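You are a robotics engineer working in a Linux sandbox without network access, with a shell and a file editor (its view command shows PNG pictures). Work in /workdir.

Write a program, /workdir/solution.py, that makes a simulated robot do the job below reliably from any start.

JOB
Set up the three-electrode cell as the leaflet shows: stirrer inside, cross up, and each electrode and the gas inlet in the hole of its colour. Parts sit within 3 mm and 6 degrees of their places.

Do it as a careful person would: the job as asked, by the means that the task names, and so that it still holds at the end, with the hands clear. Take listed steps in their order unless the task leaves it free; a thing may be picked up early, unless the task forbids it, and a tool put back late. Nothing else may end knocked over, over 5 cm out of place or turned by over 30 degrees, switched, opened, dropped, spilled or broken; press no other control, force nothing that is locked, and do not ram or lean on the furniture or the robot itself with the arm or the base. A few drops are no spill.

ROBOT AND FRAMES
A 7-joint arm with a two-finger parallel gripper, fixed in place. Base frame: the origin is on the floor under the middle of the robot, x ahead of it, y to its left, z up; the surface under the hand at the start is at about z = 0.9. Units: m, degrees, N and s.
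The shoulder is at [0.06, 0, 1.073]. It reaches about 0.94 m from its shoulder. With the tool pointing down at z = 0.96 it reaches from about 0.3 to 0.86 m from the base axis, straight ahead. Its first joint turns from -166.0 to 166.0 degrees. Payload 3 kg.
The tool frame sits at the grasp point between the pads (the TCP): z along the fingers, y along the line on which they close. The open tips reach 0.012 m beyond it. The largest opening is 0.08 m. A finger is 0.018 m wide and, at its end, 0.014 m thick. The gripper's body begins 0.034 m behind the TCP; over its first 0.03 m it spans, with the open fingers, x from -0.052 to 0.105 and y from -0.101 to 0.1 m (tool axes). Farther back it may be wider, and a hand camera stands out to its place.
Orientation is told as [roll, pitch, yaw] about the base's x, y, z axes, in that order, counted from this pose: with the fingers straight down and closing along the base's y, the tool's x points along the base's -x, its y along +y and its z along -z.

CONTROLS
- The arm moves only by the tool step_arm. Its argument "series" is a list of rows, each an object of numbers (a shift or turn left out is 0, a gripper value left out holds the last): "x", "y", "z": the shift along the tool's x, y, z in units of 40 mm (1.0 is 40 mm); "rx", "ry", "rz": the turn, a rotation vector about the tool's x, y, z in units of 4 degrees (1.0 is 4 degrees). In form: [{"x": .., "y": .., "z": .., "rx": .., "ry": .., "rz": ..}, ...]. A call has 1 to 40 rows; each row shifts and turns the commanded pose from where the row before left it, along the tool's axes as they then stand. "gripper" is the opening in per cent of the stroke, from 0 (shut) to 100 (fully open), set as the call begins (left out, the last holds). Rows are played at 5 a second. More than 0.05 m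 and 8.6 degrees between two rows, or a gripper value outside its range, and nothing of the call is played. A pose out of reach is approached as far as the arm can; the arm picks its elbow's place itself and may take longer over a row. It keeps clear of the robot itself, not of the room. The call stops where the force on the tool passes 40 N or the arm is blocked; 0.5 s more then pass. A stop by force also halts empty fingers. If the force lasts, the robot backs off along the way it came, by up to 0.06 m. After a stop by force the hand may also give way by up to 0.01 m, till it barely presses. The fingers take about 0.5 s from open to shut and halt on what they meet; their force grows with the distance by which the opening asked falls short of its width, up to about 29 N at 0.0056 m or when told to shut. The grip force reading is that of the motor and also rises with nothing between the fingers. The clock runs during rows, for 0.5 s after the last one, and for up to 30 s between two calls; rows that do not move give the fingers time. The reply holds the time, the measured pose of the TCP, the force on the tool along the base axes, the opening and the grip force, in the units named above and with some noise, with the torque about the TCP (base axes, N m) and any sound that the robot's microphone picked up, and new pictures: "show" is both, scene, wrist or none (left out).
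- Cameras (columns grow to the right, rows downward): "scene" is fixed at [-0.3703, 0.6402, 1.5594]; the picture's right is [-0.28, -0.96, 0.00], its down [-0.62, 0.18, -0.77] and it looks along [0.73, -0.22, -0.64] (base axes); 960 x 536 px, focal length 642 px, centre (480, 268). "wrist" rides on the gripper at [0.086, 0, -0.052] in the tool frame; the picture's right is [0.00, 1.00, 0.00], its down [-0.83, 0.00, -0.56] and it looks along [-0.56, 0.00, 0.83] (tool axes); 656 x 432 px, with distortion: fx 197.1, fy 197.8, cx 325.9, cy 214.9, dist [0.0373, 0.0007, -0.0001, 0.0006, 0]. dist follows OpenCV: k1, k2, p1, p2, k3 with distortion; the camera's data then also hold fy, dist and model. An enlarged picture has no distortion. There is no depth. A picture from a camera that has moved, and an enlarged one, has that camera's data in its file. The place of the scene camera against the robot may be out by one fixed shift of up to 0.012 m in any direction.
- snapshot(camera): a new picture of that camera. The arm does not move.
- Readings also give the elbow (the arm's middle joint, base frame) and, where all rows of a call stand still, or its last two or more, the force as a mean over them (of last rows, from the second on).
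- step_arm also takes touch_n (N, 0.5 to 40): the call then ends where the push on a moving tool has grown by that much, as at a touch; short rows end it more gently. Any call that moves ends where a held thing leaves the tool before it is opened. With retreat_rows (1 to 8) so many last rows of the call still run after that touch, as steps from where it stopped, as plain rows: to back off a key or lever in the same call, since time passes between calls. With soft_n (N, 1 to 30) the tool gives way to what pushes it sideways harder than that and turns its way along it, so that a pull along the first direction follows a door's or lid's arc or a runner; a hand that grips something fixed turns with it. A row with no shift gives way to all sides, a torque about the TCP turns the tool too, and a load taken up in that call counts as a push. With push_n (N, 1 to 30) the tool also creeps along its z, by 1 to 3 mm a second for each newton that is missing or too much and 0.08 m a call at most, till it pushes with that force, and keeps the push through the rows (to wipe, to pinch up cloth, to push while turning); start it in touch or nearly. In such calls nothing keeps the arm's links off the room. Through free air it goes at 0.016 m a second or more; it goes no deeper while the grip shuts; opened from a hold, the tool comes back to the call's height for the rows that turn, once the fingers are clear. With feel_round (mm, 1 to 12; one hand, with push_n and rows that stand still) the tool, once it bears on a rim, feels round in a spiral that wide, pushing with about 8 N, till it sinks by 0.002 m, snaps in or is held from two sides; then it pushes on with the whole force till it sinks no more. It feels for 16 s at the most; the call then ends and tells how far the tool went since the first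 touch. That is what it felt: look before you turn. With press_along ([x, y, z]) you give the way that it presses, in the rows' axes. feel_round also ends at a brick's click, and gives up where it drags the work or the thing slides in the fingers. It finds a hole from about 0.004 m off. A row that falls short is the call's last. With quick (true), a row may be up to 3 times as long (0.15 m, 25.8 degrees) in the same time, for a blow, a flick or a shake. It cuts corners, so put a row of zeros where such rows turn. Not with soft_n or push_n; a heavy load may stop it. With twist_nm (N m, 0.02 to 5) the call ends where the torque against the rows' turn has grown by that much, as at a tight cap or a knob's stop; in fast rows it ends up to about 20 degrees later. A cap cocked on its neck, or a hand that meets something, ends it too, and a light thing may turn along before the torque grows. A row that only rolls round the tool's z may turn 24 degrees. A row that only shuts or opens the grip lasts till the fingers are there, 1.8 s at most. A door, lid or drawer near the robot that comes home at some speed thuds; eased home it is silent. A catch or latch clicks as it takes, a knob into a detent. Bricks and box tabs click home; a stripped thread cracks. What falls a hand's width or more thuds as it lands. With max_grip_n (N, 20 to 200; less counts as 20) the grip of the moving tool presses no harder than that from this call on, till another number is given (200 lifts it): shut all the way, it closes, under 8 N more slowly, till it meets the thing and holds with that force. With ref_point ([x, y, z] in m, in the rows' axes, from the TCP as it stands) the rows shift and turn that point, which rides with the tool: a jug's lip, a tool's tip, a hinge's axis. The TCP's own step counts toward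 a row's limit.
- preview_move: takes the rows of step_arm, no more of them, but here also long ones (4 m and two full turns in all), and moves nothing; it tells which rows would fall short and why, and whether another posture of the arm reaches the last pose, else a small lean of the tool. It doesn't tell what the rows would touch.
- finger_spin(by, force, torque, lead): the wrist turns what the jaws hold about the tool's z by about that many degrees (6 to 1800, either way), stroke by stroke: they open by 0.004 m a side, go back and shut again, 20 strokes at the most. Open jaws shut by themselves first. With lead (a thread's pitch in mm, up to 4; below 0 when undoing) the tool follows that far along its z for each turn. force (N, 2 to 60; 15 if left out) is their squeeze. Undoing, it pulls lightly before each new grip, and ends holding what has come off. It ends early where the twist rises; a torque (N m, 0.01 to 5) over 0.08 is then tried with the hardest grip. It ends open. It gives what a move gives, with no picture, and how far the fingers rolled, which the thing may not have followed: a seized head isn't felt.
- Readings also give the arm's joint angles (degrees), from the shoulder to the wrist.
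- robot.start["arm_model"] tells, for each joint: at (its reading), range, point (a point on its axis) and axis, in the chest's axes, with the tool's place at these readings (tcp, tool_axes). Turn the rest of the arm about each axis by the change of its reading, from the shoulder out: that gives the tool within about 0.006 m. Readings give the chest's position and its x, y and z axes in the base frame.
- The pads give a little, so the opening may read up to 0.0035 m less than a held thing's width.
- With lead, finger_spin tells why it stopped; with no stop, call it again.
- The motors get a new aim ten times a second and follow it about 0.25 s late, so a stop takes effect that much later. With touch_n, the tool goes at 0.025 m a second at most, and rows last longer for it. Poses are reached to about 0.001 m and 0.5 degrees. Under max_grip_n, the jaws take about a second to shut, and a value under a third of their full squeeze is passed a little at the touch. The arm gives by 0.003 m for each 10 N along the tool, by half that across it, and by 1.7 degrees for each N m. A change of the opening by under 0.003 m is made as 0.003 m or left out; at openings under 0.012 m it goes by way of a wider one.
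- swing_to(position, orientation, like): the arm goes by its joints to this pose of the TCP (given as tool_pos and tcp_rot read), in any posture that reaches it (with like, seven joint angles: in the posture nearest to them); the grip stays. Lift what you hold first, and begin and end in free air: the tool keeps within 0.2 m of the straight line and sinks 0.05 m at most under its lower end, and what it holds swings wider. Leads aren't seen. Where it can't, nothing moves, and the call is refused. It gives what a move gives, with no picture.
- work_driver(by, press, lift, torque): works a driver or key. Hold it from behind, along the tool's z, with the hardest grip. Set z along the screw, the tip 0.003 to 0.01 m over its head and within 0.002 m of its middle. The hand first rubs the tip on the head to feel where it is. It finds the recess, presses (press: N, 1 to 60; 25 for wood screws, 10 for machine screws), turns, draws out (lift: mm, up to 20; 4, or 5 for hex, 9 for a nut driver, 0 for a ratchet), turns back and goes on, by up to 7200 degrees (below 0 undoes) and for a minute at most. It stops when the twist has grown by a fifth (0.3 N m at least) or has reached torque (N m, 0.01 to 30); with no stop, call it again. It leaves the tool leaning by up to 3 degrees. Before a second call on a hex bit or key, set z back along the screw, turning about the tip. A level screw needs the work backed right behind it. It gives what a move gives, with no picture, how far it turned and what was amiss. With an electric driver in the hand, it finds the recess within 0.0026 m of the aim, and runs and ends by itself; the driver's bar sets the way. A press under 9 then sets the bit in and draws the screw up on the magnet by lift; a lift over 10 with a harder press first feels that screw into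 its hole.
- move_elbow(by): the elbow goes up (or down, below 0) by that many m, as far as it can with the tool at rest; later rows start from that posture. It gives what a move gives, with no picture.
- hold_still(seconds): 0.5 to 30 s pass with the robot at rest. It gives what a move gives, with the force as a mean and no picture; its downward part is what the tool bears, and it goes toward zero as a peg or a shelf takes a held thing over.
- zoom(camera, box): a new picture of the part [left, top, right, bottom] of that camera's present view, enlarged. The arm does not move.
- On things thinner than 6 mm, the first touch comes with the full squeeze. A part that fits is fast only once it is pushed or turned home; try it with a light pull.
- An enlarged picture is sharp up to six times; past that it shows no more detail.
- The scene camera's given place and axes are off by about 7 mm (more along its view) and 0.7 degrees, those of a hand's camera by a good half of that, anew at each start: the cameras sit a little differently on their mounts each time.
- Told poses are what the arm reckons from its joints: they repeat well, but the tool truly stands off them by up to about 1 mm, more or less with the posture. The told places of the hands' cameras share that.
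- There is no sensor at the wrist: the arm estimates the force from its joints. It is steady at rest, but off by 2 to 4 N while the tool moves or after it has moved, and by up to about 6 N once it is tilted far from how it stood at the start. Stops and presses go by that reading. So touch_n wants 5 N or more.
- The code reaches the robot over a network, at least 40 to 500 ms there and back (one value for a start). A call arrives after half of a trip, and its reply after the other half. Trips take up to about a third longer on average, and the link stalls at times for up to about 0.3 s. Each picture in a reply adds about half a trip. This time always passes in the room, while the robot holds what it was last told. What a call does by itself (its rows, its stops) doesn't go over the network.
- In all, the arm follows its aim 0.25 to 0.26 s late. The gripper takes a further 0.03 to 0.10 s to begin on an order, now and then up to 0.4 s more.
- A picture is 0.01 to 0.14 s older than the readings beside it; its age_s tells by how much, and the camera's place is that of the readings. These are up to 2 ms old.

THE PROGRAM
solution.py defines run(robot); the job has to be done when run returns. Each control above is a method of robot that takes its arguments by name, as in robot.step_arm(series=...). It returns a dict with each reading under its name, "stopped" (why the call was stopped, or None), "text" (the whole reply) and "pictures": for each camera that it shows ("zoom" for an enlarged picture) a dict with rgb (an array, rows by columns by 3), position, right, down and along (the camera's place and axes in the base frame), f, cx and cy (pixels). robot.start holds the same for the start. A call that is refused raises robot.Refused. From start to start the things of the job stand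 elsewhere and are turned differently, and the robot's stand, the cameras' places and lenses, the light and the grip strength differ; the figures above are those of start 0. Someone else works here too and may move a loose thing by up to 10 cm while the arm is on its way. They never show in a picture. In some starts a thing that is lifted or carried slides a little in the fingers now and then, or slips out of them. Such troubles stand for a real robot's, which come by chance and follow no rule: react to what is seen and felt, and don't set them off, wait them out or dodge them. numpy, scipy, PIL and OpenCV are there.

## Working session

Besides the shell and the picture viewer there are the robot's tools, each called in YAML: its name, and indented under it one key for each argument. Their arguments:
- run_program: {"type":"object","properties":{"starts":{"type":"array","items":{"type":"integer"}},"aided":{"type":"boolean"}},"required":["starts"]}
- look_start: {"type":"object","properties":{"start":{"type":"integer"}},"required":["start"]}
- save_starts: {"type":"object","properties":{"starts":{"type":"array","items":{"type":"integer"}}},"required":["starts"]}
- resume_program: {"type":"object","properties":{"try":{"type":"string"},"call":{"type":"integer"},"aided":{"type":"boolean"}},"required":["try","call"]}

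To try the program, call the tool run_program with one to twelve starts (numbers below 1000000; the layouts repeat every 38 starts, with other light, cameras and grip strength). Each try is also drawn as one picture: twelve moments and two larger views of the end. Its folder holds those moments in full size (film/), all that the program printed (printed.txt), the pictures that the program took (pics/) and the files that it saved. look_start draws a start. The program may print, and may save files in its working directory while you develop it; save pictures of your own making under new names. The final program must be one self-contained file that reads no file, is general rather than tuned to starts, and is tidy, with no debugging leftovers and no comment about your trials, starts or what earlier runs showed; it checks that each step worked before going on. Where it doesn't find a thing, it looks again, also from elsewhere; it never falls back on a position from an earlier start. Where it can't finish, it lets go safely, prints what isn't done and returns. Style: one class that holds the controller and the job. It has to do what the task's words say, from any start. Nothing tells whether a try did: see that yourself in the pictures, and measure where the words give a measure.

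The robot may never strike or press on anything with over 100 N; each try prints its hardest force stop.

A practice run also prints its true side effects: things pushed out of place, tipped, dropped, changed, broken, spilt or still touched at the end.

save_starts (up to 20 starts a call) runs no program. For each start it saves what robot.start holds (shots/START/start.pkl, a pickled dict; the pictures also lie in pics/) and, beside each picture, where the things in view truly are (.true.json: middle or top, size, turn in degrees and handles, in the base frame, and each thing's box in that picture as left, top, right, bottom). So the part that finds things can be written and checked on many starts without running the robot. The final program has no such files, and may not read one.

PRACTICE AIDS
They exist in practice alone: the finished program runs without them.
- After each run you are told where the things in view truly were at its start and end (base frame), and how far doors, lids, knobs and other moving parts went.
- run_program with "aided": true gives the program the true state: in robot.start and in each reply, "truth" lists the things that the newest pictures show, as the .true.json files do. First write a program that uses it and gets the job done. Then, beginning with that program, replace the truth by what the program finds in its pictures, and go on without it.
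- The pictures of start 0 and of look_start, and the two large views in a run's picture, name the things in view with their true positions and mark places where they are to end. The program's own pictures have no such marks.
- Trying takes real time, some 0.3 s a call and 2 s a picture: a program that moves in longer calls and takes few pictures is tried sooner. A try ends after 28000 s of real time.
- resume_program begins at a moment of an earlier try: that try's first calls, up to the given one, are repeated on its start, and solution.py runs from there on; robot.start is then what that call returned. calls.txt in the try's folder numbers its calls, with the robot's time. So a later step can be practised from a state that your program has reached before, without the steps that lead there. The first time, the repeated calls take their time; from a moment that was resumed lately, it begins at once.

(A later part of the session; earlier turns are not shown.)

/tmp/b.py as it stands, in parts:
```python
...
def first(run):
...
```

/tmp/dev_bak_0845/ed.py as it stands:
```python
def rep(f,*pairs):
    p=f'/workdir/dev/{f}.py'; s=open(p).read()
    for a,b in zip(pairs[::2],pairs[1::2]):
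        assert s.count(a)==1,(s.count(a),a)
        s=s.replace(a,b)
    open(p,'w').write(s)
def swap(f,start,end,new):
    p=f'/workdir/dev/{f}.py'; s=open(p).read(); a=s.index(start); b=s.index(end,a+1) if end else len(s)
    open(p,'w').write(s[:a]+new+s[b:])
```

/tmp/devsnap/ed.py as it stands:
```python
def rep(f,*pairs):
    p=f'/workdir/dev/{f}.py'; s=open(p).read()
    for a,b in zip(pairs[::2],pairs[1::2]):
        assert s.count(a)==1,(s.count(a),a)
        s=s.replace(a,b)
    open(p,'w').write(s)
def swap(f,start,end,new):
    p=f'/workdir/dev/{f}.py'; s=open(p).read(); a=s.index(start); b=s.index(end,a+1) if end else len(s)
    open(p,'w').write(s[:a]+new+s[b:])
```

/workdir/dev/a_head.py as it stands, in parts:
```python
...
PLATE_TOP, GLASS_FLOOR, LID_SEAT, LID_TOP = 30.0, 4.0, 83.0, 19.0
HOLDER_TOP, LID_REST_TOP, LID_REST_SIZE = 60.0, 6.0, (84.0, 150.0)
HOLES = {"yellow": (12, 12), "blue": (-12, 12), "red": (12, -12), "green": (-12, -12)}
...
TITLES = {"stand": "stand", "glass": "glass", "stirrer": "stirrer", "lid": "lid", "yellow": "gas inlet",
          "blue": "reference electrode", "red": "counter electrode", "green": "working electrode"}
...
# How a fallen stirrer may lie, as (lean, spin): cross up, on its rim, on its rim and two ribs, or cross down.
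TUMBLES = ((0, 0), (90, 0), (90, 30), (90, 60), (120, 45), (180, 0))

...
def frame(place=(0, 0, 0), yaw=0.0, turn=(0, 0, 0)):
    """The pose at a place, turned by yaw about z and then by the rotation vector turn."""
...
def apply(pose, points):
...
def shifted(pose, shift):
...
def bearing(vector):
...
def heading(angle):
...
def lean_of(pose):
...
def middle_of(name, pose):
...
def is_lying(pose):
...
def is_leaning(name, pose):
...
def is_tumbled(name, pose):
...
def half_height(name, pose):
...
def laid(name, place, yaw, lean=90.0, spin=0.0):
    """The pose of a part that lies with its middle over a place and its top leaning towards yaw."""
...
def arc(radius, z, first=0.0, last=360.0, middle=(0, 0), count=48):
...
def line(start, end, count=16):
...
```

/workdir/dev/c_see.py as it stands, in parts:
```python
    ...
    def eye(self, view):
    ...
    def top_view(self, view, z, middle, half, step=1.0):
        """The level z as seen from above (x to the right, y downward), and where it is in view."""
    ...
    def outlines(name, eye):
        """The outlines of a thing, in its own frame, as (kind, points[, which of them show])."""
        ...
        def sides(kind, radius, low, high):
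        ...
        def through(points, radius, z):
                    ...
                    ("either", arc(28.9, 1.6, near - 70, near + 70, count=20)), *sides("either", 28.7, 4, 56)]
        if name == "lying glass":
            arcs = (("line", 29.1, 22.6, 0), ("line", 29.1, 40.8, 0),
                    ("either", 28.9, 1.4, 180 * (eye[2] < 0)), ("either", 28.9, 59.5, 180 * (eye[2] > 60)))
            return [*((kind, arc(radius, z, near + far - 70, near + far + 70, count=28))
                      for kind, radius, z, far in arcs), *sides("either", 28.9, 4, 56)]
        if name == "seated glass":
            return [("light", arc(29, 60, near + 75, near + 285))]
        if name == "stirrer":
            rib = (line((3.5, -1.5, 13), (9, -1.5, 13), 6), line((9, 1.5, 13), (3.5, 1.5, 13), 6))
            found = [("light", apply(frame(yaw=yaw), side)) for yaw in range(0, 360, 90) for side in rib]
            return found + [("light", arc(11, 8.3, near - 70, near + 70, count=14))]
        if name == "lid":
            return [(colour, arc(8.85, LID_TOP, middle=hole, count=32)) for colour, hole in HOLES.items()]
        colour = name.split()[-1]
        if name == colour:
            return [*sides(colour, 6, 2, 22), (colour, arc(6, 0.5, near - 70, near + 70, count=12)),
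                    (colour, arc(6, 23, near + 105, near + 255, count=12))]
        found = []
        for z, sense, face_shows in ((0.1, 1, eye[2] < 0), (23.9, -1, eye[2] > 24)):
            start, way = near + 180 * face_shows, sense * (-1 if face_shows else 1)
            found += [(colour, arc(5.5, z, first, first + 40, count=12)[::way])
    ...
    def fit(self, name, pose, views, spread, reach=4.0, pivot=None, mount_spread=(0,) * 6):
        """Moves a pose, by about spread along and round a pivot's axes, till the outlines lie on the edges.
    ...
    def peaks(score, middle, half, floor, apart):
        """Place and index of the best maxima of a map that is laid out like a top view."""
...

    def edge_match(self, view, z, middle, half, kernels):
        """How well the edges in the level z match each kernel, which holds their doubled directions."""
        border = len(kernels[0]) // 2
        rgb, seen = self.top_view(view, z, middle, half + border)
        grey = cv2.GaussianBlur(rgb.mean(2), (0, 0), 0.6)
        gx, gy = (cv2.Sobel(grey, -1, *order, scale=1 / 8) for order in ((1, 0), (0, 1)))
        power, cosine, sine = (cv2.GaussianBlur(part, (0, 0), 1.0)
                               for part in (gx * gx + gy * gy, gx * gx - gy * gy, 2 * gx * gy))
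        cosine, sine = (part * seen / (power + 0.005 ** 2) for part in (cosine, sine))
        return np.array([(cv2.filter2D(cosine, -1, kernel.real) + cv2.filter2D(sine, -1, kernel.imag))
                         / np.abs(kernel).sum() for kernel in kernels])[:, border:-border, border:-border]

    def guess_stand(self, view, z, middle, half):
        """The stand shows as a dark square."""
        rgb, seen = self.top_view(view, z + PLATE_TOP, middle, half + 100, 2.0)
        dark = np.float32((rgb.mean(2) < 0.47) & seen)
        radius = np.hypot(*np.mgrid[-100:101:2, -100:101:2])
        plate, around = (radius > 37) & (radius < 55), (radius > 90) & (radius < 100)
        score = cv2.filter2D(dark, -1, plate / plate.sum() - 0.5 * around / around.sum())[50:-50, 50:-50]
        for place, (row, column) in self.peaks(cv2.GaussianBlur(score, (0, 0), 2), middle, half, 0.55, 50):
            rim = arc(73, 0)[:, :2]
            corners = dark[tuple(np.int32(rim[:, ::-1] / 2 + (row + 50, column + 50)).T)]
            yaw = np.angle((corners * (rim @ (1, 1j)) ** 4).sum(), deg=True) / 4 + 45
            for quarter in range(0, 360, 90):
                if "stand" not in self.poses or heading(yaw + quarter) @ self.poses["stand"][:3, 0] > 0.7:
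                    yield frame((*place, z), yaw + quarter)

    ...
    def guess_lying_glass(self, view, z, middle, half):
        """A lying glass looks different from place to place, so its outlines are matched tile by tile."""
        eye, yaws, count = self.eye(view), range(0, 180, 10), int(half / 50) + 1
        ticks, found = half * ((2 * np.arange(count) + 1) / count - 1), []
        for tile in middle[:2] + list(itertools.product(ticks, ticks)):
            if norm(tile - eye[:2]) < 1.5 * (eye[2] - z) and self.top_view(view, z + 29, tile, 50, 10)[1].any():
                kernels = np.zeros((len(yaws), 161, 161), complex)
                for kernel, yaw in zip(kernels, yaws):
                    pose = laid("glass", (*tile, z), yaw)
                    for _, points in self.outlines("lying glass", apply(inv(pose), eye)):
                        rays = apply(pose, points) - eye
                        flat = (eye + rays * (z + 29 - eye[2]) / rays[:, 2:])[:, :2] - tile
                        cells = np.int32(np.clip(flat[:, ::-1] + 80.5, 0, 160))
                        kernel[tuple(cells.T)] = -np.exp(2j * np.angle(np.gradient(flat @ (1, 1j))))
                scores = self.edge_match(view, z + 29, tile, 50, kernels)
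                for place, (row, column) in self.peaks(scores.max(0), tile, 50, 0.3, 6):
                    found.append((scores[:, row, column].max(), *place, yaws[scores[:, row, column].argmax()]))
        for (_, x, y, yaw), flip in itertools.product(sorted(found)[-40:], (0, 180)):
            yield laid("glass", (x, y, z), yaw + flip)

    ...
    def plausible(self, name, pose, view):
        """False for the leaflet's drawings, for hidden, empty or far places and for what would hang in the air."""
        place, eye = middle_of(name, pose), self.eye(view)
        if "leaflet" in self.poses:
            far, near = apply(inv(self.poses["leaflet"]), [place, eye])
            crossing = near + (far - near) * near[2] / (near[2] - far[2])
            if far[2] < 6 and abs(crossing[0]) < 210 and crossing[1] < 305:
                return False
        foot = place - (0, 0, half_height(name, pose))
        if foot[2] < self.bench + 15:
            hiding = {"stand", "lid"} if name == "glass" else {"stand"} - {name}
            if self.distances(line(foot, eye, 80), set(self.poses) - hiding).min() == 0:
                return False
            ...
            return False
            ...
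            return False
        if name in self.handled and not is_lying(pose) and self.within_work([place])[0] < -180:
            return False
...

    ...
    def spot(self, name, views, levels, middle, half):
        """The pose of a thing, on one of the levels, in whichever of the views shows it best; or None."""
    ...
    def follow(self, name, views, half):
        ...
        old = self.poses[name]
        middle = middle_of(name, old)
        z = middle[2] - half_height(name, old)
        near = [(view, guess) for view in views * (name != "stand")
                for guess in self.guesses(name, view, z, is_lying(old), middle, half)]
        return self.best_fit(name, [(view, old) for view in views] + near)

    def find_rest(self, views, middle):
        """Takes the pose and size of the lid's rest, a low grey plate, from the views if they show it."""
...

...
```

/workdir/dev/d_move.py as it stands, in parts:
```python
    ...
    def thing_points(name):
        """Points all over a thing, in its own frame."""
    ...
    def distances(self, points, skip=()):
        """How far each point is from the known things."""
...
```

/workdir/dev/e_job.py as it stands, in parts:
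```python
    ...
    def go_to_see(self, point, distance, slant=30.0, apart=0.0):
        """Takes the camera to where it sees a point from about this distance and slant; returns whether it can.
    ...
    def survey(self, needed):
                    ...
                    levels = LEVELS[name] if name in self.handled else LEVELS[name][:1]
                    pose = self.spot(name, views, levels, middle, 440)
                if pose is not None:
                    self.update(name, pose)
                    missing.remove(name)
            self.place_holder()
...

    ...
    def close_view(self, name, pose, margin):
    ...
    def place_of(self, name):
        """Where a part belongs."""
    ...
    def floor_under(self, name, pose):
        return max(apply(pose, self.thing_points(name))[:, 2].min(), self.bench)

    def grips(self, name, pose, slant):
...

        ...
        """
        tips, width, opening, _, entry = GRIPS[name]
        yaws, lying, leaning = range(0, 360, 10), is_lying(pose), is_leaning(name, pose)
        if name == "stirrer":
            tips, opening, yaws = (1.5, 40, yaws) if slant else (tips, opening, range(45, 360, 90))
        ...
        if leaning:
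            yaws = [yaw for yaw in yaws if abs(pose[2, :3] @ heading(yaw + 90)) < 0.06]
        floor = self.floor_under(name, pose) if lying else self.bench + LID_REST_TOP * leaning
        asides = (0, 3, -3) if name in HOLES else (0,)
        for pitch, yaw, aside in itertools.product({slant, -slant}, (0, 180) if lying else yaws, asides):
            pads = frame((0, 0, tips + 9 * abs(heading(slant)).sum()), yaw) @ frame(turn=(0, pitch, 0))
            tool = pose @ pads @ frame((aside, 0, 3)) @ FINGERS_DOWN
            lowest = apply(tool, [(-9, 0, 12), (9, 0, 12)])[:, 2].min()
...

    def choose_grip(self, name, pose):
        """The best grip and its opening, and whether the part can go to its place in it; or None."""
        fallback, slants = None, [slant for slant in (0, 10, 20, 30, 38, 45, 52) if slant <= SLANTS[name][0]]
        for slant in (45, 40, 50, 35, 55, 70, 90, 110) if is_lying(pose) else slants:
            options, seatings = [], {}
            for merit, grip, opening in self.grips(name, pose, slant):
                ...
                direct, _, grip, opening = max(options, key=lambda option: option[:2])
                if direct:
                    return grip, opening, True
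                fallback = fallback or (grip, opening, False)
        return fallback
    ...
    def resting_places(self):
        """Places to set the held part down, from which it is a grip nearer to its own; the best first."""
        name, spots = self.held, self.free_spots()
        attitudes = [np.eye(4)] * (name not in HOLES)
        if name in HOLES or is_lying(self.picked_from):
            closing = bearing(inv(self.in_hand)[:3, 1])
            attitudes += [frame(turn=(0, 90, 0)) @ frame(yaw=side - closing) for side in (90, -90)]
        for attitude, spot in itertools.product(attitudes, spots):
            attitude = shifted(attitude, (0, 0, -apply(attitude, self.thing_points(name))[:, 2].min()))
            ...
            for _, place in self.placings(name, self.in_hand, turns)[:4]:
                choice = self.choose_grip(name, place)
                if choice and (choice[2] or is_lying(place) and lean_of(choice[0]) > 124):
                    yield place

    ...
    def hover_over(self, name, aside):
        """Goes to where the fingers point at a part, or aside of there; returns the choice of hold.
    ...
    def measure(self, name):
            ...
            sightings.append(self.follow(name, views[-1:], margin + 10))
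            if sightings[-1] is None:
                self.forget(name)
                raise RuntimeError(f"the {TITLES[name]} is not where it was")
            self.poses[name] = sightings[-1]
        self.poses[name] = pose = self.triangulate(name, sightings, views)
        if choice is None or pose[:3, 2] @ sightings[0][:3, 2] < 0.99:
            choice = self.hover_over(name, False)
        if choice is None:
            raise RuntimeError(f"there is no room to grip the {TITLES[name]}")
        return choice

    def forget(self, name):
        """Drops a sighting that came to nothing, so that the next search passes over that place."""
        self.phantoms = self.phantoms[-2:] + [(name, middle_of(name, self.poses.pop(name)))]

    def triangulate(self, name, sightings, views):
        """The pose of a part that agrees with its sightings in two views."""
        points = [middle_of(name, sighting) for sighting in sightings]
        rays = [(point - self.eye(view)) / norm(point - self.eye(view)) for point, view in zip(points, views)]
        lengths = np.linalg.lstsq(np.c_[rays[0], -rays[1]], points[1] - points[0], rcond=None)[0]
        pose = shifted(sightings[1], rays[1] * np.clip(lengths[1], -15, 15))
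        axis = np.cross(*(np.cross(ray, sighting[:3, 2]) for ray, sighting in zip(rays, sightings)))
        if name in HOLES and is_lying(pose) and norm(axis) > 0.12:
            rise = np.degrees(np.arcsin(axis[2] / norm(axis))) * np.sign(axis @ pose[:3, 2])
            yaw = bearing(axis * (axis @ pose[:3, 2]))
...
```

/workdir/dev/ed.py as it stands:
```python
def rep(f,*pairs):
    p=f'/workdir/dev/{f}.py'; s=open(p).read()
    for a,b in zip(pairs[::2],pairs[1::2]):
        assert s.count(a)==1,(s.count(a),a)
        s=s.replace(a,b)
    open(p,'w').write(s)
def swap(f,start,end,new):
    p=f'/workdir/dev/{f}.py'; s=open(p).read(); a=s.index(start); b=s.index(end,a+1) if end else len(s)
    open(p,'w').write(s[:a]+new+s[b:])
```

```bash
cd /workdir/dev && python3 - <<'E'
from ed import *
rep('c_see',
'''        if name == "lid":
            return [(colour''','''        if name == "lying stirrer":
            spans = (85 + 95 * (eye[2] < 0), 85 + 40 * (eye[2] > 9))
            found = [("either", arc(10.6, z, near - span, near + span, count=int(span / 6)))
                     for z, span in zip((0.4, 8.6), spans)]
            for yaw, side in itertools.product(range(0, 360, 90), (-1.5, 1.5)):
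                rib = apply(frame(yaw=yaw), line((3.5, side, 13), (9, side, 13), 4))
                found.append(("either", rib, ~through(rib, 11, 8.5) | (eye[2] > 9)))
            return found + [(kind, points[::4]) for kind, points in sides("either", 11, 2, 8)]
        if name == "lid":
            return [(colour''',
'''    def edge_match(self, view, z, middle, half, kernels):
        """How well the edges in the level z match each kernel, which holds their doubled directions."""
        border = len(kernels[0]) // 2
        rgb, seen = self.top_view(view, z, middle, half + border)
        grey = cv2.GaussianBlur(rgb.mean(2), (0, 0), 0.6)
''','''    def edge_match(self, view, z, middle, half, kernels, step=1.0, sharp=False):
        """How well the edges in the level z, or only the sharp ones, match each kernel of doubled directions."""
        border = len(kernels[0]) // 2
        rgb, seen = self.top_view(view, z, middle, half + border * step, step)
        grey = cv2.GaussianBlur(rgb.mean(2), (0, 0), 0.6)
        if sharp:
            grey -= cv2.GaussianBlur(grey, (0, 0), 2.5)
''',
'''    def guess_stand(self''','''    def outline_kernels(self, name, poses, eye, middle, border, step=1.0):
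        """For each pose of a lying part, the kernel of its outlines as they fall on the level of a middle."""
        kernels = np.zeros((len(poses), 2 * border + 1, 2 * border + 1), complex)
        for kernel, pose in zip(kernels, poses):
            for _, points, *shows in self.outlines("lying " + name, apply(inv(pose), eye)):
                rays = apply(pose, points) - eye
                flat = (eye + rays * (middle[2] - eye[2]) / rays[:, 2:] - middle)[:, :2] / step
                cells = np.int32(np.clip(flat[:, ::-1] + border + 0.5, 0, 2 * border))
                kernel[tuple(cells.T)] = -np.exp(2j * np.angle(np.gradient(flat @ (1, 1j)))) * np.all(shows, 0)
        return kernels

    def guess_stand(self''',
'''                kernels = np.zeros((len(yaws), 161, 161), complex)
                for kernel, yaw in zip(kernels, yaws):
                    pose = laid("glass", (*tile, z), yaw)
                    for _, points in self.outlines("lying glass", apply(inv(pose), eye)):
                        rays = apply(pose, points) - eye
                        flat = (eye + rays * (z + 29 - eye[2]) / rays[:, 2:])[:, :2] - tile
                        cells = np.int32(np.clip(flat[:, ::-1] + 80.5, 0, 160))
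                        kernel[tuple(cells.T)] = -np.exp(2j * np.angle(np.gradient(flat @ (1, 1j))))
''','''                poses = [laid("glass", (*tile, z), yaw) for yaw in yaws]
                kernels = self.outline_kernels("glass", poses, eye, (*tile, z + 29), 80)
''',
'''        z = middle[2] - half_height(name, old)
''','''        z = middle[2] - half_height(name, old)
        if is_tumbled(name, old):
            old = frame((*middle[:2], z))
''',
'''    def find_rest(self''','''    def spot_round_patch(self, views, middle, half):
        """A stand-in pose for a stirrer that may have tumbled: at the roundest free patch of edges; or None."""
        x, y = np.mgrid[-18:19, -18:19][::-1]
        ring = np.exp(-(np.hypot(x, y) - 11) ** 2 / 18 + 2j * np.arctan2(y, x))
        best, best_score = None, 0.3
        for view, z in itertools.product(views, (self.bench, self.bench + PLATE_TOP)):
            score = self.edge_match(view, z + 9, middle, half, [ring], sharp=True)[0]
            for place, index in self.peaks(score, middle, half, best_score, 12):
                pose, sight = frame((*place, z)), line((*place, z + 9), self.eye(view), 80)
                if self.plausible("stirrer", pose, view) and self.distances(sight, ("stirrer",)).min() > 2:
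                    best, best_score = pose, score[index]
                    break
        return best

    def match_tumbled(self, views, place):
        """The pose near a place in which a fallen stirrer's outlines match all the views best, or None."""
        best, best_score = None, 0.42
        for height in (0, LID_REST_TOP, PLATE_TOP):
            foot = np.array([*place[:2], self.bench + height])
            poses = [laid("stirrer", foot, yaw, *tumble) for tumble in TUMBLES for yaw in range(0, 360, 15)]
            middle, scores = foot + (0, 0, 9), 0.0
            for view in views:
                kernels = self.outline_kernels("stirrer", poses, self.eye(view), middle, 44, 0.5)
                scores = scores + self.edge_match(view, middle[2], middle, 20, kernels, 0.5, True) / len(views)
            index, row, column = np.unravel_index(scores.argmax(), scores.shape)
            self.dbg = scores, poses
            if scores.max() > best_score:
                best, best_score = shifted(poses[index], (column / 2 - 20, row / 2 - 20, 0)), scores.max()
                self.dbg_best = scores, poses
        return None if best is None else self.fit("lying stirrer", best, views, (2, 2, 1, 0, 0, 6), 1.5)[0]

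    def find_rest(self''')
rep('e_job',
'''                    pose = self.spot(name, views, levels, middle, 440)
''','''                    pose = self.spot(name, views, levels, middle, 440)
                if pose is None and name == "stirrer" and name in self.handled:
                    pose = self.spot_round_patch(views, middle, 440)
''',
'''        yaws, lying, leaning = range(0, 360, 10), is_lying(pose), is_leaning(name, pose)
''','''        lying, leaning, tumbled = is_lying(pose), is_leaning(name, pose), is_tumbled(name, pose)
        yaws = (0, 180) if lying else range(0, 360, 10)
''',
'''            yaws = [yaw for yaw in yaws if abs(pose[2, :3] @ heading(yaw + 90)) < 0.06]
        floor = self.floor_under(name, pose) if lying else self.bench + LID_REST_TOP * leaning
''','''            yaws = [yaw for yaw in range(0, 360, 5) if abs(pose[2, :3] @ heading(yaw + 90)) < 0.06]
        floor = self.floor_under(name, pose) if lying or tumbled else self.bench + LID_REST_TOP * leaning
        height = 4.5 if tumbled else tips + 9 * abs(heading(slant)).sum()
''',
'''itertools.product({slant, -slant}, (0, 180) if lying else yaws, asides):
            pads = frame((0, 0, tips + 9 * abs(heading(slant)).sum()), yaw) @ frame(turn=(0, pitch, 0))
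''','''itertools.product({slant, -slant}, yaws, asides):
            pads = frame((0, 0, height), yaw) @ frame(turn=(0, pitch, 0))
''',
'''        return max(apply(pose, self.thing_points(name))[:, 2].min(), self.bench)
''','''        if name == "stirrer":
            return middle_of(name, pose)[2] - half_height(name, pose)
        return max(apply(pose, self.thing_points(name))[:, 2].min(), self.bench)
''',
'''        for slant in (45, 40, 50, 35, 55, 70, 90, 110) if is_lying(pose) else slants:
''','''        if is_tumbled(name, pose):
            slants = round(lean_of(pose)) + np.arange(-45, 30, 5)
        elif is_lying(pose):
            slants = (45, 40, 50, 35, 55, 70, 90, 110)
        for slant in slants:
''',
'''                if direct:
                    return grip, opening, True
''','''                if direct or name == "stirrer":
                    return grip, opening, direct
''',
'''        """Places to set the held part down, from which it is a grip nearer to its own; the best first."""
''','''        """Places to set the held part down, from which it is a grip nearer to its own; the best first.

        The stirrer falls back onto its foot from a lean of up to 50 degrees.
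        """
''',
'''        if name in HOLES or is_lying(self.picked_from):
            closing = bearing(inv(self.in_hand)[:3, 1])
            attitudes += [frame(turn=(0, 90, 0)) @ frame(yaw=side - closing) for side in (90, -90)]
''','''        if name in HOLES or lean_of(self.picked_from) > 45:
            closing = bearing(inv(self.in_hand)[:3, 1])
            leans = (25, 40, 50, 90, 120) if name == "stirrer" else (90,)
            attitudes += [frame(turn=(0, lean, 0)) @ frame(yaw=side - closing) for lean in leans for side in (90, -90)]
''',
'''                choice = self.choose_grip(name, place)
                if choice and (choice[2] or is_lying(place) and lean_of(choice[0]) > 124):
''','''                choice = self.choose_grip(name, frame(spot) if 1 < lean_of(place) < 60 else place)
                if choice and (choice[2] or is_lying(place) and lean_of(choice[0]) + lean_of(place) > 214):
''',
'''            if sightings[-1] is None:
                self.forget(name)
                raise RuntimeError(f"the {TITLES[name]} is not where it was")
            self.poses[name] = sightings[-1]
        self.poses[name] = pose = self.triangulate(name, sightings, views)
        if choice is None or pose[:3, 2] @ sightings[0][:3, 2] < 0.99:
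            choice = self.hover_over(name, False)
        if choice is None:
            raise RuntimeError(f"there is no room to grip the {TITLES[name]}")
        return choice
''','''            if sightings[-1] is None:
                self.poses[name], choice = self.measure_tumbled(name), None
                break
            self.poses[name] = sightings[-1]
        else:
            self.poses[name] = self.triangulate(name, sightings, views)
        if choice is None or self.poses[name][:3, 2] @ sightings[0][:3, 2] < 0.99:
            choice = self.hover_over(name, False)
        if choice is None:
            raise RuntimeError(f"there is no room to grip the {TITLES[name]}")
        return choice

    def measure_tumbled(self, name):
        """The pose of a part that does not show as it should, if it is the stirrer and has tumbled there."""
        old, views = self.poses[name], []
        for slant in (30, 15, 40) if name == "stirrer" and name in self.handled else ():
            if self.go_to_see(middle_of(name, old), 160, slant, apart=70):
                views.append(self.close_view(name, old, 25))
        pose = self.match_tumbled(views, old[:3, 3]) if len(views) > 1 else None
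        if pose is None:
            self.forget(name)
            raise RuntimeError(f"the {TITLES[name]} is not where it was")
        return pose
''')
E
python3 t2.py 067_start10{40,41,42,43,44,45,46,47,48,49,50,51}
```

```text
1040 0 144.0 0/0@[ 3. -1.  1.] | 0/0@[-570.  -47.    1.] 0.7s ;; None | 0/0@[-240.   -5.   31.] 0.7s ;; None | None 0.8s
1041 0 -73.0 0/0@[ 0.  2. -0.] | 0/0@[-98. 215.  -0.] 0.9s ;; 0/0@[-1.  1. -0.] | 0/0@[-1.  1. -0.] 0.8s ;; 0/0@[ 1.  1. -0.] | 0/0@[ 0.  2. -0.] 0.8s
1042 0 -16.0 0/0@[-1.  1. -1.] | 0/0@[-1.  0. -1.] 0.8s ;; 0/0@[-0.  1. -1.] | 0/0@[-1.  1. -1.] 0.8s ;; 0/0@[ 0.  1. -1.] | 0/0@[-1.  0. -1.] 0.8s
1043 180 84.0 None | 0/0@[-2.  1. -0.] 0.8s ;; None | 0/0@[-2.  1. -0.] 1.0s ;; None | 0/0@[-1.  1. -0.] 1.0s
     (0, 1, 2) 180/-3@[-2.  1. -1.] 0.79 alt 0.51 120/75 other level 0.28 6.6s
     (1, 2, 3) 180/-4@[-2.  1. -1.] 0.76 alt 0.46 120/105 other level 0.24 5.9s
     (0, 1) 180/29@[-2.  1. -1.] 0.86 alt 0.50 120/75 other level 0.32 4.1s
     (2, 3) 180/-4@[-2.  0. -0.] 0.71 alt 0.49 120/75 other level 0.24 4.0s
1044 0 76.0 0/0@[-2. -0. -1.] | 0/0@[-1. -1. -1.] 0.8s ;; 0/0@[-1. -0. -1.] | 0/0@[-2.  1. -1.] 1.0s ;; 0/0@[-1.  1. -1.] | 0/0@[ 197. -106.   29.] 1.0s
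1045 180 -26.0 None | 0/0@[ 0.  2. -0.] 0.8s ;; None | 0/0@[-0.  1. -0.] 0.8s ;; 0/0@[ 71. -15.   4.] | 0/0@[ 0.  1. -0.] 1.0s
     (0, 1, 2) 180/65@[-0.  0. -0.] 0.78 alt 0.54 120/15 other level 0.78 7.9s
     (1, 2, 3) 180/65@[-0.  0. -0.] 0.79 alt 0.54 120/15 other level 0.79 8.6s
     (0, 1) 180/13@[-0. -0.  1.] 0.80 alt 0.57 120/75 other level 0.80 5.8s
     (2, 3) 180/15@[-0.  0. -0.] 0.82 alt 0.69 120/15 other level 0.82 5.8s
1046 90 92.0 None | 0/0@[-0.  3. -3.] 0.9s ;; None | 0/0@[ 1.  1. -3.] 0.8s ;; 21/140@[-234.   55.   -4.] | 0/0@[-223.  121.   -3.] 0.9s
     (0, 1, 2) 90/3@[0. 0. 0.] 0.64 alt 0.44 90/180 other level 0.25 7.2s
     (1, 2, 3) 90/4@[0. 0. 1.] 0.60 alt 0.42 90/180 other level 0.27 6.4s
     (0, 1) 90/4@[ 0.  0. -0.] 0.59 alt 0.44 90/180 other level 0.30 4.2s
     (2, 3) 90/4@[ 0. -0.  1.] 0.64 alt 0.43 90/180 other level 0.25 4.3s
1047 0 0.0 0/0@[-0. -0.  0.] | 0/0@[295. -23.  30.] 0.8s ;; 0/0@[-1. -1.  0.] | 0/0@[-2. -1.  0.] 1.0s ;; 0/0@[-1. -0.  0.] | 0/0@[ 200. -225.   30.] 0.8s
1048 90 -84.0 22/-142@[ 11. 393.  -4.] | 0/0@[-1.  1. -4.] 0.8s ;; 0/0@[ 17. 388.  -4.] | 0/0@[-52. 168.  26.] 0.7s ;; None | 0/0@[ 2.  0. -4.] 0.8s
     (0, 1, 2) 90/-178@[-1.  1.  0.] 0.59 alt 0.52 90/15 other level 0.18 6.2s
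     (1, 2, 3) 90/-171@[-1.  0.  1.] 0.53 alt 0.48 90/15 other level 0.18 6.0s
     (0, 1) 90/-178@[-1.  0. -0.] 0.57 alt 0.55 90/15 other level 0.25 4.0s
     (2, 3) 90/-170@[-1.  0.  1.] 0.64 alt 0.50 90/15 other level 0.25 4.1s
1049 0 -107.0 0/0@[-1.  1. -1.] | 0/0@[-1. -1. -1.] 0.8s ;; 0/0@[-1.  1. -1.] | 0/0@[-405.  -94.   -1.] 0.8s ;; 0/0@[-1.  1. -1.] | 0/0@[-3. -2. -1.] 1.0s
1050 0 -149.0 0/0@[ 0. -1.  0.] | 0/0@[ 0. -3.  0.] 1.0s ;; 0/0@[ 1. -1.  0.] | 0/0@[-2. -3.  0.] 1.0s ;; 0/0@[-2. -0.  0.] | 0/0@[-2. -5.  0.] 1.0s
1051 180 28.0 None | 0/0@[3. 1. 0.] 1.0s ;; None | 0/0@[ 3. -0.  0.] 1.0s ;; 0/0@[218. -89.  34.] | 0/0@[3. 2. 0.] 1.1s
     (0, 1, 2) 180/30@[ 1. -1. -1.] 0.76 alt 0.46 120/75 other level 0.22 7.8s
     (1, 2, 3) 180/69@[ 1. -1. -0.] 0.75 alt 0.47 120/105 other level 0.23 6.4s
     (0, 1) 180/12@[ 1. -1. -1.] 0.86 alt 0.48 120/105 other level 0.33 4.2s
     (2, 3) 180/68@[ 1. -1. -0.] 0.68 alt 0.48 120/75 other level 0.34 4.1s
```

```bash
cd /workdir/dev && python3 - <<'E'
from ed import *
rep('c_see',
'''                pose, sight = frame((*place, z)), line((*place, z + 9), self.eye(view), 80)
                if self.plausible("stirrer", pose, view) and self.distances(sight, ("stirrer",)).min() > 2:
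                    best, best_score = pose, score[index]
''','''                if self.plausible("stirrer", frame((*place, z)), view):
                    best, best_score = frame((*place, z)), score[index]
''',
'''        if name in self.handled and not is_lying(pose) and self.within_work''','''        if name == "stirrer" and name in self.handled and norm((pose - self.place_of(name))[:3, 3]) > 20:
            if self.distances(line(place, eye, 80), (name,)).min() < 2:
                return False
        if name in self.handled and not is_lying(pose) and self.within_work''',
'''                rib = apply(frame(yaw=yaw), line((3.5, side, 13), (9, side, 13), 4))
                found.append(("either", rib, ~through(rib, 11, 8.5) | (eye[2] > 9)))
''','''                for edge in (line((3.5, side, 13), (9, side, 13), 4), line((10, side, 10), (10, side, 12.5), 3)):
                    rib = apply(frame(yaw=yaw), edge)
                    found.append(("either", rib, ~through(rib, 11, 8.5) | (eye[2] > 9)))
''')
rep('a_head','TUMBLES = ((0, 0), (90, 0), (90, 30), (90, 60), (120, 45), (180, 0))','TUMBLES = ((0, 0), *((90, spin) for spin in range(0, 90, 15)), (120, 45), (180, 0))')
E
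python3 t2.py 067_start10{43,45,46,48,51}
```

```text
1043 180 84.0 None | 0/0@[-2.  1. -0.] 1.1s ;; None | 0/0@[-2.  1. -0.] 0.8s ;; None | 0/0@[-1.  1. -0.] 0.8s
     (0, 1, 2) 180/-4@[-2.  1. -1.] 0.77 alt 0.47 120/75 other level 0.28 17.7s
     (1, 2, 3) 180/-5@[-2.  1. -1.] 0.74 alt 0.38 120/105 other level 0.25 18.1s
     (0, 1) 180/-4@[-2.  1. -1.] 0.81 alt 0.42 120/75 other level 0.34 12.1s
     (2, 3) 180/-4@[-2.  0. -0.] 0.68 alt 0.44 120/75 other level 0.21 9.5s
1045 180 -26.0 None | 0/0@[ 0.  2. -0.] 1.0s ;; None | 0/0@[-0.  1. -0.] 1.1s ;; 0/0@[ 71. -15.   4.] | 0/0@[ 0.  1. -0.] 1.2s
     (0, 1, 2) 180/65@[-0.  0. -0.] 0.76 alt 0.49 120/15 other level 0.76 10.4s
     (1, 2, 3) 180/65@[-0.  0. -0.] 0.77 alt 0.48 120/15 other level 0.77 10.3s
     (0, 1) 180/64@[-0. -0.  1.] 0.77 alt 0.51 120/75 other level 0.77 7.4s
     (2, 3) 180/66@[-0.  0. -0.] 0.78 alt 0.62 120/15 other level 0.78 8.8s
1046 90 92.0 None | 0/0@[-0.  3. -3.] 0.9s ;; None | 0/0@[ 1.  1. -3.] 0.8s ;; 21/140@[-234.   55.   -4.] | 0/0@[-223.  121.   -3.] 0.8s
     (0, 1, 2) 90/3@[ 0. -0.  1.] 0.52 alt 0.33 90/180 other level 0.19 10.8s
     (1, 2, 3) 90/3@[ 0. -0.  1.] 0.49 alt 0.32 90/180 other level 0.17 17.4s
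     (0, 1) 90/3@[0. 0. 0.] 0.50 alt 0.31 180/-30 other level 0.24 7.3s
     (2, 3) 90/4@[ 0. -0.  1.] 0.53 alt 0.33 90/180 other level 0.22 7.4s
1048 90 -84.0 None | 0/0@[-1.  1. -4.] 0.9s ;; None | 0/0@[-52. 168.  26.] 0.8s ;; None | 0/0@[ 2.  0. -4.] 0.8s
     (0, 1, 2) 90/-175@[-1.  0.  1.] 0.44 alt 0.38 120/45 other level 0.16 11.2s
     (1, 2, 3) 90/-171@[-1.  0.  0.] 0.42 alt 0.32 90/15 other level 0.13 10.2s
     (0, 1) None
     (2, 3) 90/-172@[-1.  0.  1.] 0.47 alt 0.39 90/15 other level 0.19 7.4s
1051 180 28.0 None | 0/0@[3. 1. 0.] 0.8s ;; None | 0/0@[ 3. -0.  0.] 1.0s ;; 0/0@[218. -89.  34.] | 0/0@[3. 2. 0.] 1.1s
     (0, 1, 2) 180/28@[ 1. -1. -0.] 0.73 alt 0.42 120/60 other level 0.24 11.2s
     (1, 2, 3) 180/28@[ 1. -1. -0.] 0.70 alt 0.39 120/105 other level 0.22 11.1s
     (0, 1) 180/30@[ 1. -1. -0.] 0.81 alt 0.40 120/60 other level 0.36 7.4s
     (2, 3) 180/28@[ 1. -1. -0.] 0.60 alt 0.44 120/75 other level 0.24 7.7s
```

```bash
cd /workdir; ls; ls dev; wc -l dev/*.py; cat dev/mk.sh
```

```text
dev
pics
runs
shots
solution.py
start0
a_head.py
b_init.py
base.py
bundle.py
c_see.py
chk.py
core.py
cross.py
d_move.py
e1.py
e2.py
e3.py
e4.py
e5.py
e6.py
e7.py
e_job.py
ed.py
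h1.py
lg.sh
m1.py
m2.py
m3.py
m4.py
m5.py
meas.py
mk.sh
mont.py
off.py
old
ov.py
p1.pkl
p2.pkl
p5.pkl
peek.py
plan.py
raw.py
seg.sh
strip.py
t1.py
t2.py
t3.py
x1.py
x10.py
x11.py
x12.py
x2.py
x3.py
x4.py
x6.py
x7.py
x8.py
x9.py
z_debug.py
zm.sh
   181 dev/a_head.py
    29 dev/b_init.py
    60 dev/base.py
    67 dev/bundle.py
   463 dev/c_see.py
     7 dev/chk.py
  1558 dev/core.py
    17 dev/cross.py
   199 dev/d_move.py
    37 dev/e1.py
    29 dev/e2.py
    21 dev/e3.py
    23 dev/e4.py
    17 dev/e5.py
     9 dev/e6.py
    17 dev/e7.py
   686 dev/e_job.py
     9 dev/ed.py
    21 dev/h1.py
    26 dev/m1.py
    41 dev/m2.py
    18 dev/m3.py
    14 dev/m4.py
    34 dev/m5.py
    59 dev/meas.py
    16 dev/mont.py
    27 dev/off.py
     8 dev/ov.py
     7 dev/peek.py
    11 dev/plan.py
    13 dev/raw.py
    10 dev/strip.py
    13 dev/t1.py
    22 dev/t2.py
    14 dev/t3.py
    26 dev/x1.py
    20 dev/x10.py
    20 dev/x11.py
    40 dev/x12.py
    10 dev/x2.py
    28 dev/x3.py
    32 dev/x4.py
    22 dev/x6.py
    14 dev/x7.py
    14 dev/x8.py
     6 dev/x9.py
    98 dev/z_debug.py
  4113 total
#!/bin/bash
cd /workdir/dev; cat a_head.py b_init.py d_move.py c_see.py e_job.py > core.py
if [ "$1" = final ]; then cp core.py ../solution.py; else cat core.py z_debug.py $1 > ../solution.py; fi
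python3 -m pyflakes core.py 2>/dev/null; python3 -c "import ast;ast.parse(open('/workdir/solution.py').read())"; wc -l core.py
```

```bash
cd /workdir/dev; cat a_head.py
```

```text
"""Sets up the three-electrode cell as the leaflet shows.

Lengths are in mm and angles in degrees; a pose is a 4 x 4 matrix. Every thing is found and measured
with the wrist camera, by fitting the outlines of its known shape to the edges in the pictures.
"""
import itertools

import cv2
import numpy as np
from numpy.linalg import inv, norm
from scipy.ndimage import gaussian_filter1d, uniform_filter1d
from scipy.optimize import minimize
from scipy.spatial.transform import Rotation

BENCH_Z = 900.0
WRIST_REACH = 714.0
SHOULDER = np.array([60.0, 0.0, 1073.0])
FINGERS_DOWN = np.diag([-1.0, 1.0, -1.0, 1.0])

# Frames: the stand's lies under the middle of its ring with y towards the rod, the lid's under its
# plug with y towards the tab, an electrode's under its cap, the leaflet's in its printed face.
PLATE_TOP, GLASS_FLOOR, LID_SEAT, LID_TOP = 30.0, 4.0, 83.0, 19.0
HOLDER_TOP, LID_REST_TOP, LID_REST_SIZE = 60.0, 6.0, (84.0, 150.0)
HOLES = {"yellow": (12, 12), "blue": (-12, 12), "red": (12, -12), "green": (-12, -12)}
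STEPS = {"glass": "stand", "stirrer": "glass", "lid": "stirrer", **dict.fromkeys(HOLES, "lid")}
TITLES = {"stand": "stand", "glass": "glass", "stirrer": "stirrer", "lid": "lid", "yellow": "gas inlet",
          "blue": "reference electrode", "red": "counter electrode", "green": "working electrode"}

# Solids as (half width, half depth, corner radius, y of the middle, lowest z, highest z).
ELECTRODE = ((0, 0, 6, 0, 0, 24), (0, 0, 2.5, 0, 24, 34), (0, 0, 3, 0, -46, 0))
SOLIDS = {
    "stand": ((62, 65, 0, 7, 0, 28), (0, 0, 35.2, 0, 28, 44), (0, 0, 4, 50, 28, 114)),
    "glass": ((0, 0, 29, 0, 0, 60),),
    "stirrer": ((0, 0, 11, 0, 0, 13),),
    "lid": ((0, 0, 29.5, 0, 0, 19), (8.5, 15, 0, 44, 7, 19)),
    "holder": ((88, 34, 0, 0, 0, 10), (84, 17, 0, 0, 0, 60)),
    "leaflet": ((214, 156, 0, 152, -200, 5),),
    **{colour: ELECTRODE for colour in HOLES},
}

# Brightness of the leaflet's face in squares of 20 mm, from its top row down.
LEAFLET_LEAN = 62.0
LEAFLET_PRINT = (
    "878887777878899999999", "899987899778998789988", "999988999889987889888",
    "999899977998778998799", "985689966886666897699", "955538766675665786668",
    "843368655775776665568", "998798987886666788788", "788887888889999877778",
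    "998898988989769844546", "998899966988557833535", "997788866885443634535",
    "966568655573334734535", "865578655688757833335", "887788877778888777777",
)

# For each kind of outline, the mix of red, green and blue that is higher on its left side.
MIXES = {
    "light": (1 / 3, 1 / 3, 1 / 3), "dark": (-1 / 3, -1 / 3, -1 / 3),
    "either": (1 / 3, 1 / 3, 1 / 3), "line": (1 / 3, 1 / 3, 1 / 3),
    "red": (1, -0.5, -0.5), "green": (-0.7, 1, -0.3), "blue": (-0.7, -0.3, 1), "yellow": (0.6, 0.4, -1),
}
HUES = {"red": 0, "yellow": 46, "green": 135, "blue": 220}

# The share of a thing's outlines that has to lie on edges for it to count as seen.
LEAST_SHARE = {"stand": 0.5, "glass": 0.42, "stirrer": 0.6, "lid": 0.5, **dict.fromkeys(HOLES, 0.5)}

# Places to look for the stand from, as (angle aside, distance from the shoulder).
LOOKOUTS = ((0, 400), (0, 330), (25, 370), (-25, 370), (55, 400), (-55, 400))

# Where a thing may be, as (height over the bench, lying): first as it is laid out, then after a fall.
LEVELS = {
    "stand": ((0, False),),
    "glass": ((0, False), (PLATE_TOP, False), (0, True), (PLATE_TOP, True)),
    "stirrer": ((0, False), (PLATE_TOP + GLASS_FLOOR, False), (PLATE_TOP, False)),
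    "lid": ((0, False), (LID_SEAT, False), (PLATE_TOP, False)),
    **dict.fromkeys(HOLES, ((HOLDER_TOP, False), (LID_SEAT + LID_TOP, False), (0, True), (PLATE_TOP, True),
                            (HOLDER_TOP, True))),
}

# How a fallen stirrer may lie, as (lean, spin): cross up, on its rim, on its rim and two ribs, or cross down.
TUMBLES = ((0, 0), *((90, spin) for spin in range(0, 90, 15)), (120, 45), (180, 0))

# For each part: height of the finger tips in its frame, its width between the pads, the opening
# before the grip, the opening that lets it go, and how far above its place it first meets anything.
GRIPS = {
    "glass": (38.0, 57.4, 80, 72, 15),
    "stirrer": (9.3, 15.4, 30, 19.4, 32),
    "lid": (8.5, 58.4, 80, 70, 25),
    **{colour: (4.0, 11.2, 30, 20, 46) for colour in HOLES},
}
# How far the fingers may slant from a part's axis when they take it, and when they put it in its place.
SLANTS = {"glass": (52, 54), "stirrer": (45, 8), "lid": (45, 33), **dict.fromkeys(HOLES, (52, 57))}
# The point of a part that first meets its seat, where that is not the middle of its foot.
LEADS = {"lid": (0, 50, 7), **dict.fromkeys(HOLES, (0, 0, -46))}
HOVERS = {"glass": 95.0, "stirrer": 65.0, "lid": 48.0}
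STIRRER_FALL = 29.5
HOVER = 70.0
TOUCH_N = 7.0
TRIES = 12


def frame(place=(0, 0, 0), yaw=0.0, turn=(0, 0, 0)):
    """The pose at a place, turned by yaw about z and then by the rotation vector turn."""
    pose = np.eye(4)
    spin = Rotation.from_rotvec([turn, (0, 0, yaw)], degrees=True).as_matrix()
    pose[:3, :3], pose[:3, 3] = spin[0] @ spin[1], place
    return pose


def apply(pose, points):
    return np.asarray(points, float) @ pose[:3, :3].T + pose[:3, 3]


def shifted(pose, shift):
    return frame(shift) @ pose


def turn_of(pose):
    return Rotation.from_matrix(pose[:3, :3]).as_rotvec(degrees=True)


def bearing(vector):
    return float(np.degrees(np.arctan2(vector[1], vector[0])))


def heading(angle):
    return np.array([np.cos(np.radians(angle)), np.sin(np.radians(angle)), 0.0])


def lean_of(pose):
    return float(np.degrees(np.arccos(np.clip(pose[2, 2], -1, 1))))


def middle_of(name, pose):
    return apply(pose, (0, 0, SOLIDS[name][0][5] / 2))


def is_lying(pose):
    return 45 < lean_of(pose) < 150


def is_leaning(name, pose):
    return name == "stirrer" and lean_of(pose) > 12


def is_tumbled(name, pose):
    return name == "stirrer" and lean_of(pose) > 45


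def half_height(name, pose):
    _, _, radius, _, _, high = SOLIDS[name][0]
    return radius if is_lying(pose) else high / 2


def laid(name, place, yaw, lean=90.0, spin=0.0):
    """The pose of a part that lies with its middle over a place and its top leaning towards yaw."""
    attitude = frame(yaw=yaw) @ frame(turn=(0, lean, 0)) @ frame((0, 0, -SOLIDS[name][0][5] / 2), spin)
    return shifted(attitude, np.add(place, (0, 0, half_height(name, attitude))))


def tipped(name, pose, lean, way):
    """An upright part at the yaw of a pose, tipped by lean about the middle of its top."""
    top = np.array([0, 0, SOLIDS[name][0][5]])
    return frame(apply(pose, top), bearing(pose[:3, 0]), lean * heading(way)) @ frame(-top)


def shape_of(name, pose):
    return "lying " + name if name in ("glass", *HOLES) and is_lying(pose) else name


def arc(radius, z, first=0.0, last=360.0, middle=(0, 0), count=48):
    angles = np.radians(first + (last - first) * (np.arange(count) + 0.5) / count)
    return np.c_[radius * np.cos(angles), radius * np.sin(angles), 0 * angles] + (*middle, z)


def line(start, end, count=16):
    return np.linspace(np.array(start, float), np.array(end, float), count)


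def skin(x, y, z, pitch):
    """Points all over the surface of the box with these ranges."""
    ticks = [np.linspace(low, high, int(np.ceil((high - low) / pitch)) + 1) for low, high in (x, y, z)]
    points = np.stack(np.meshgrid(*ticks), axis=-1).reshape(-1, 3)
    return points[((points == points.min(0)) | (points == points.max(0))).any(1)]
```

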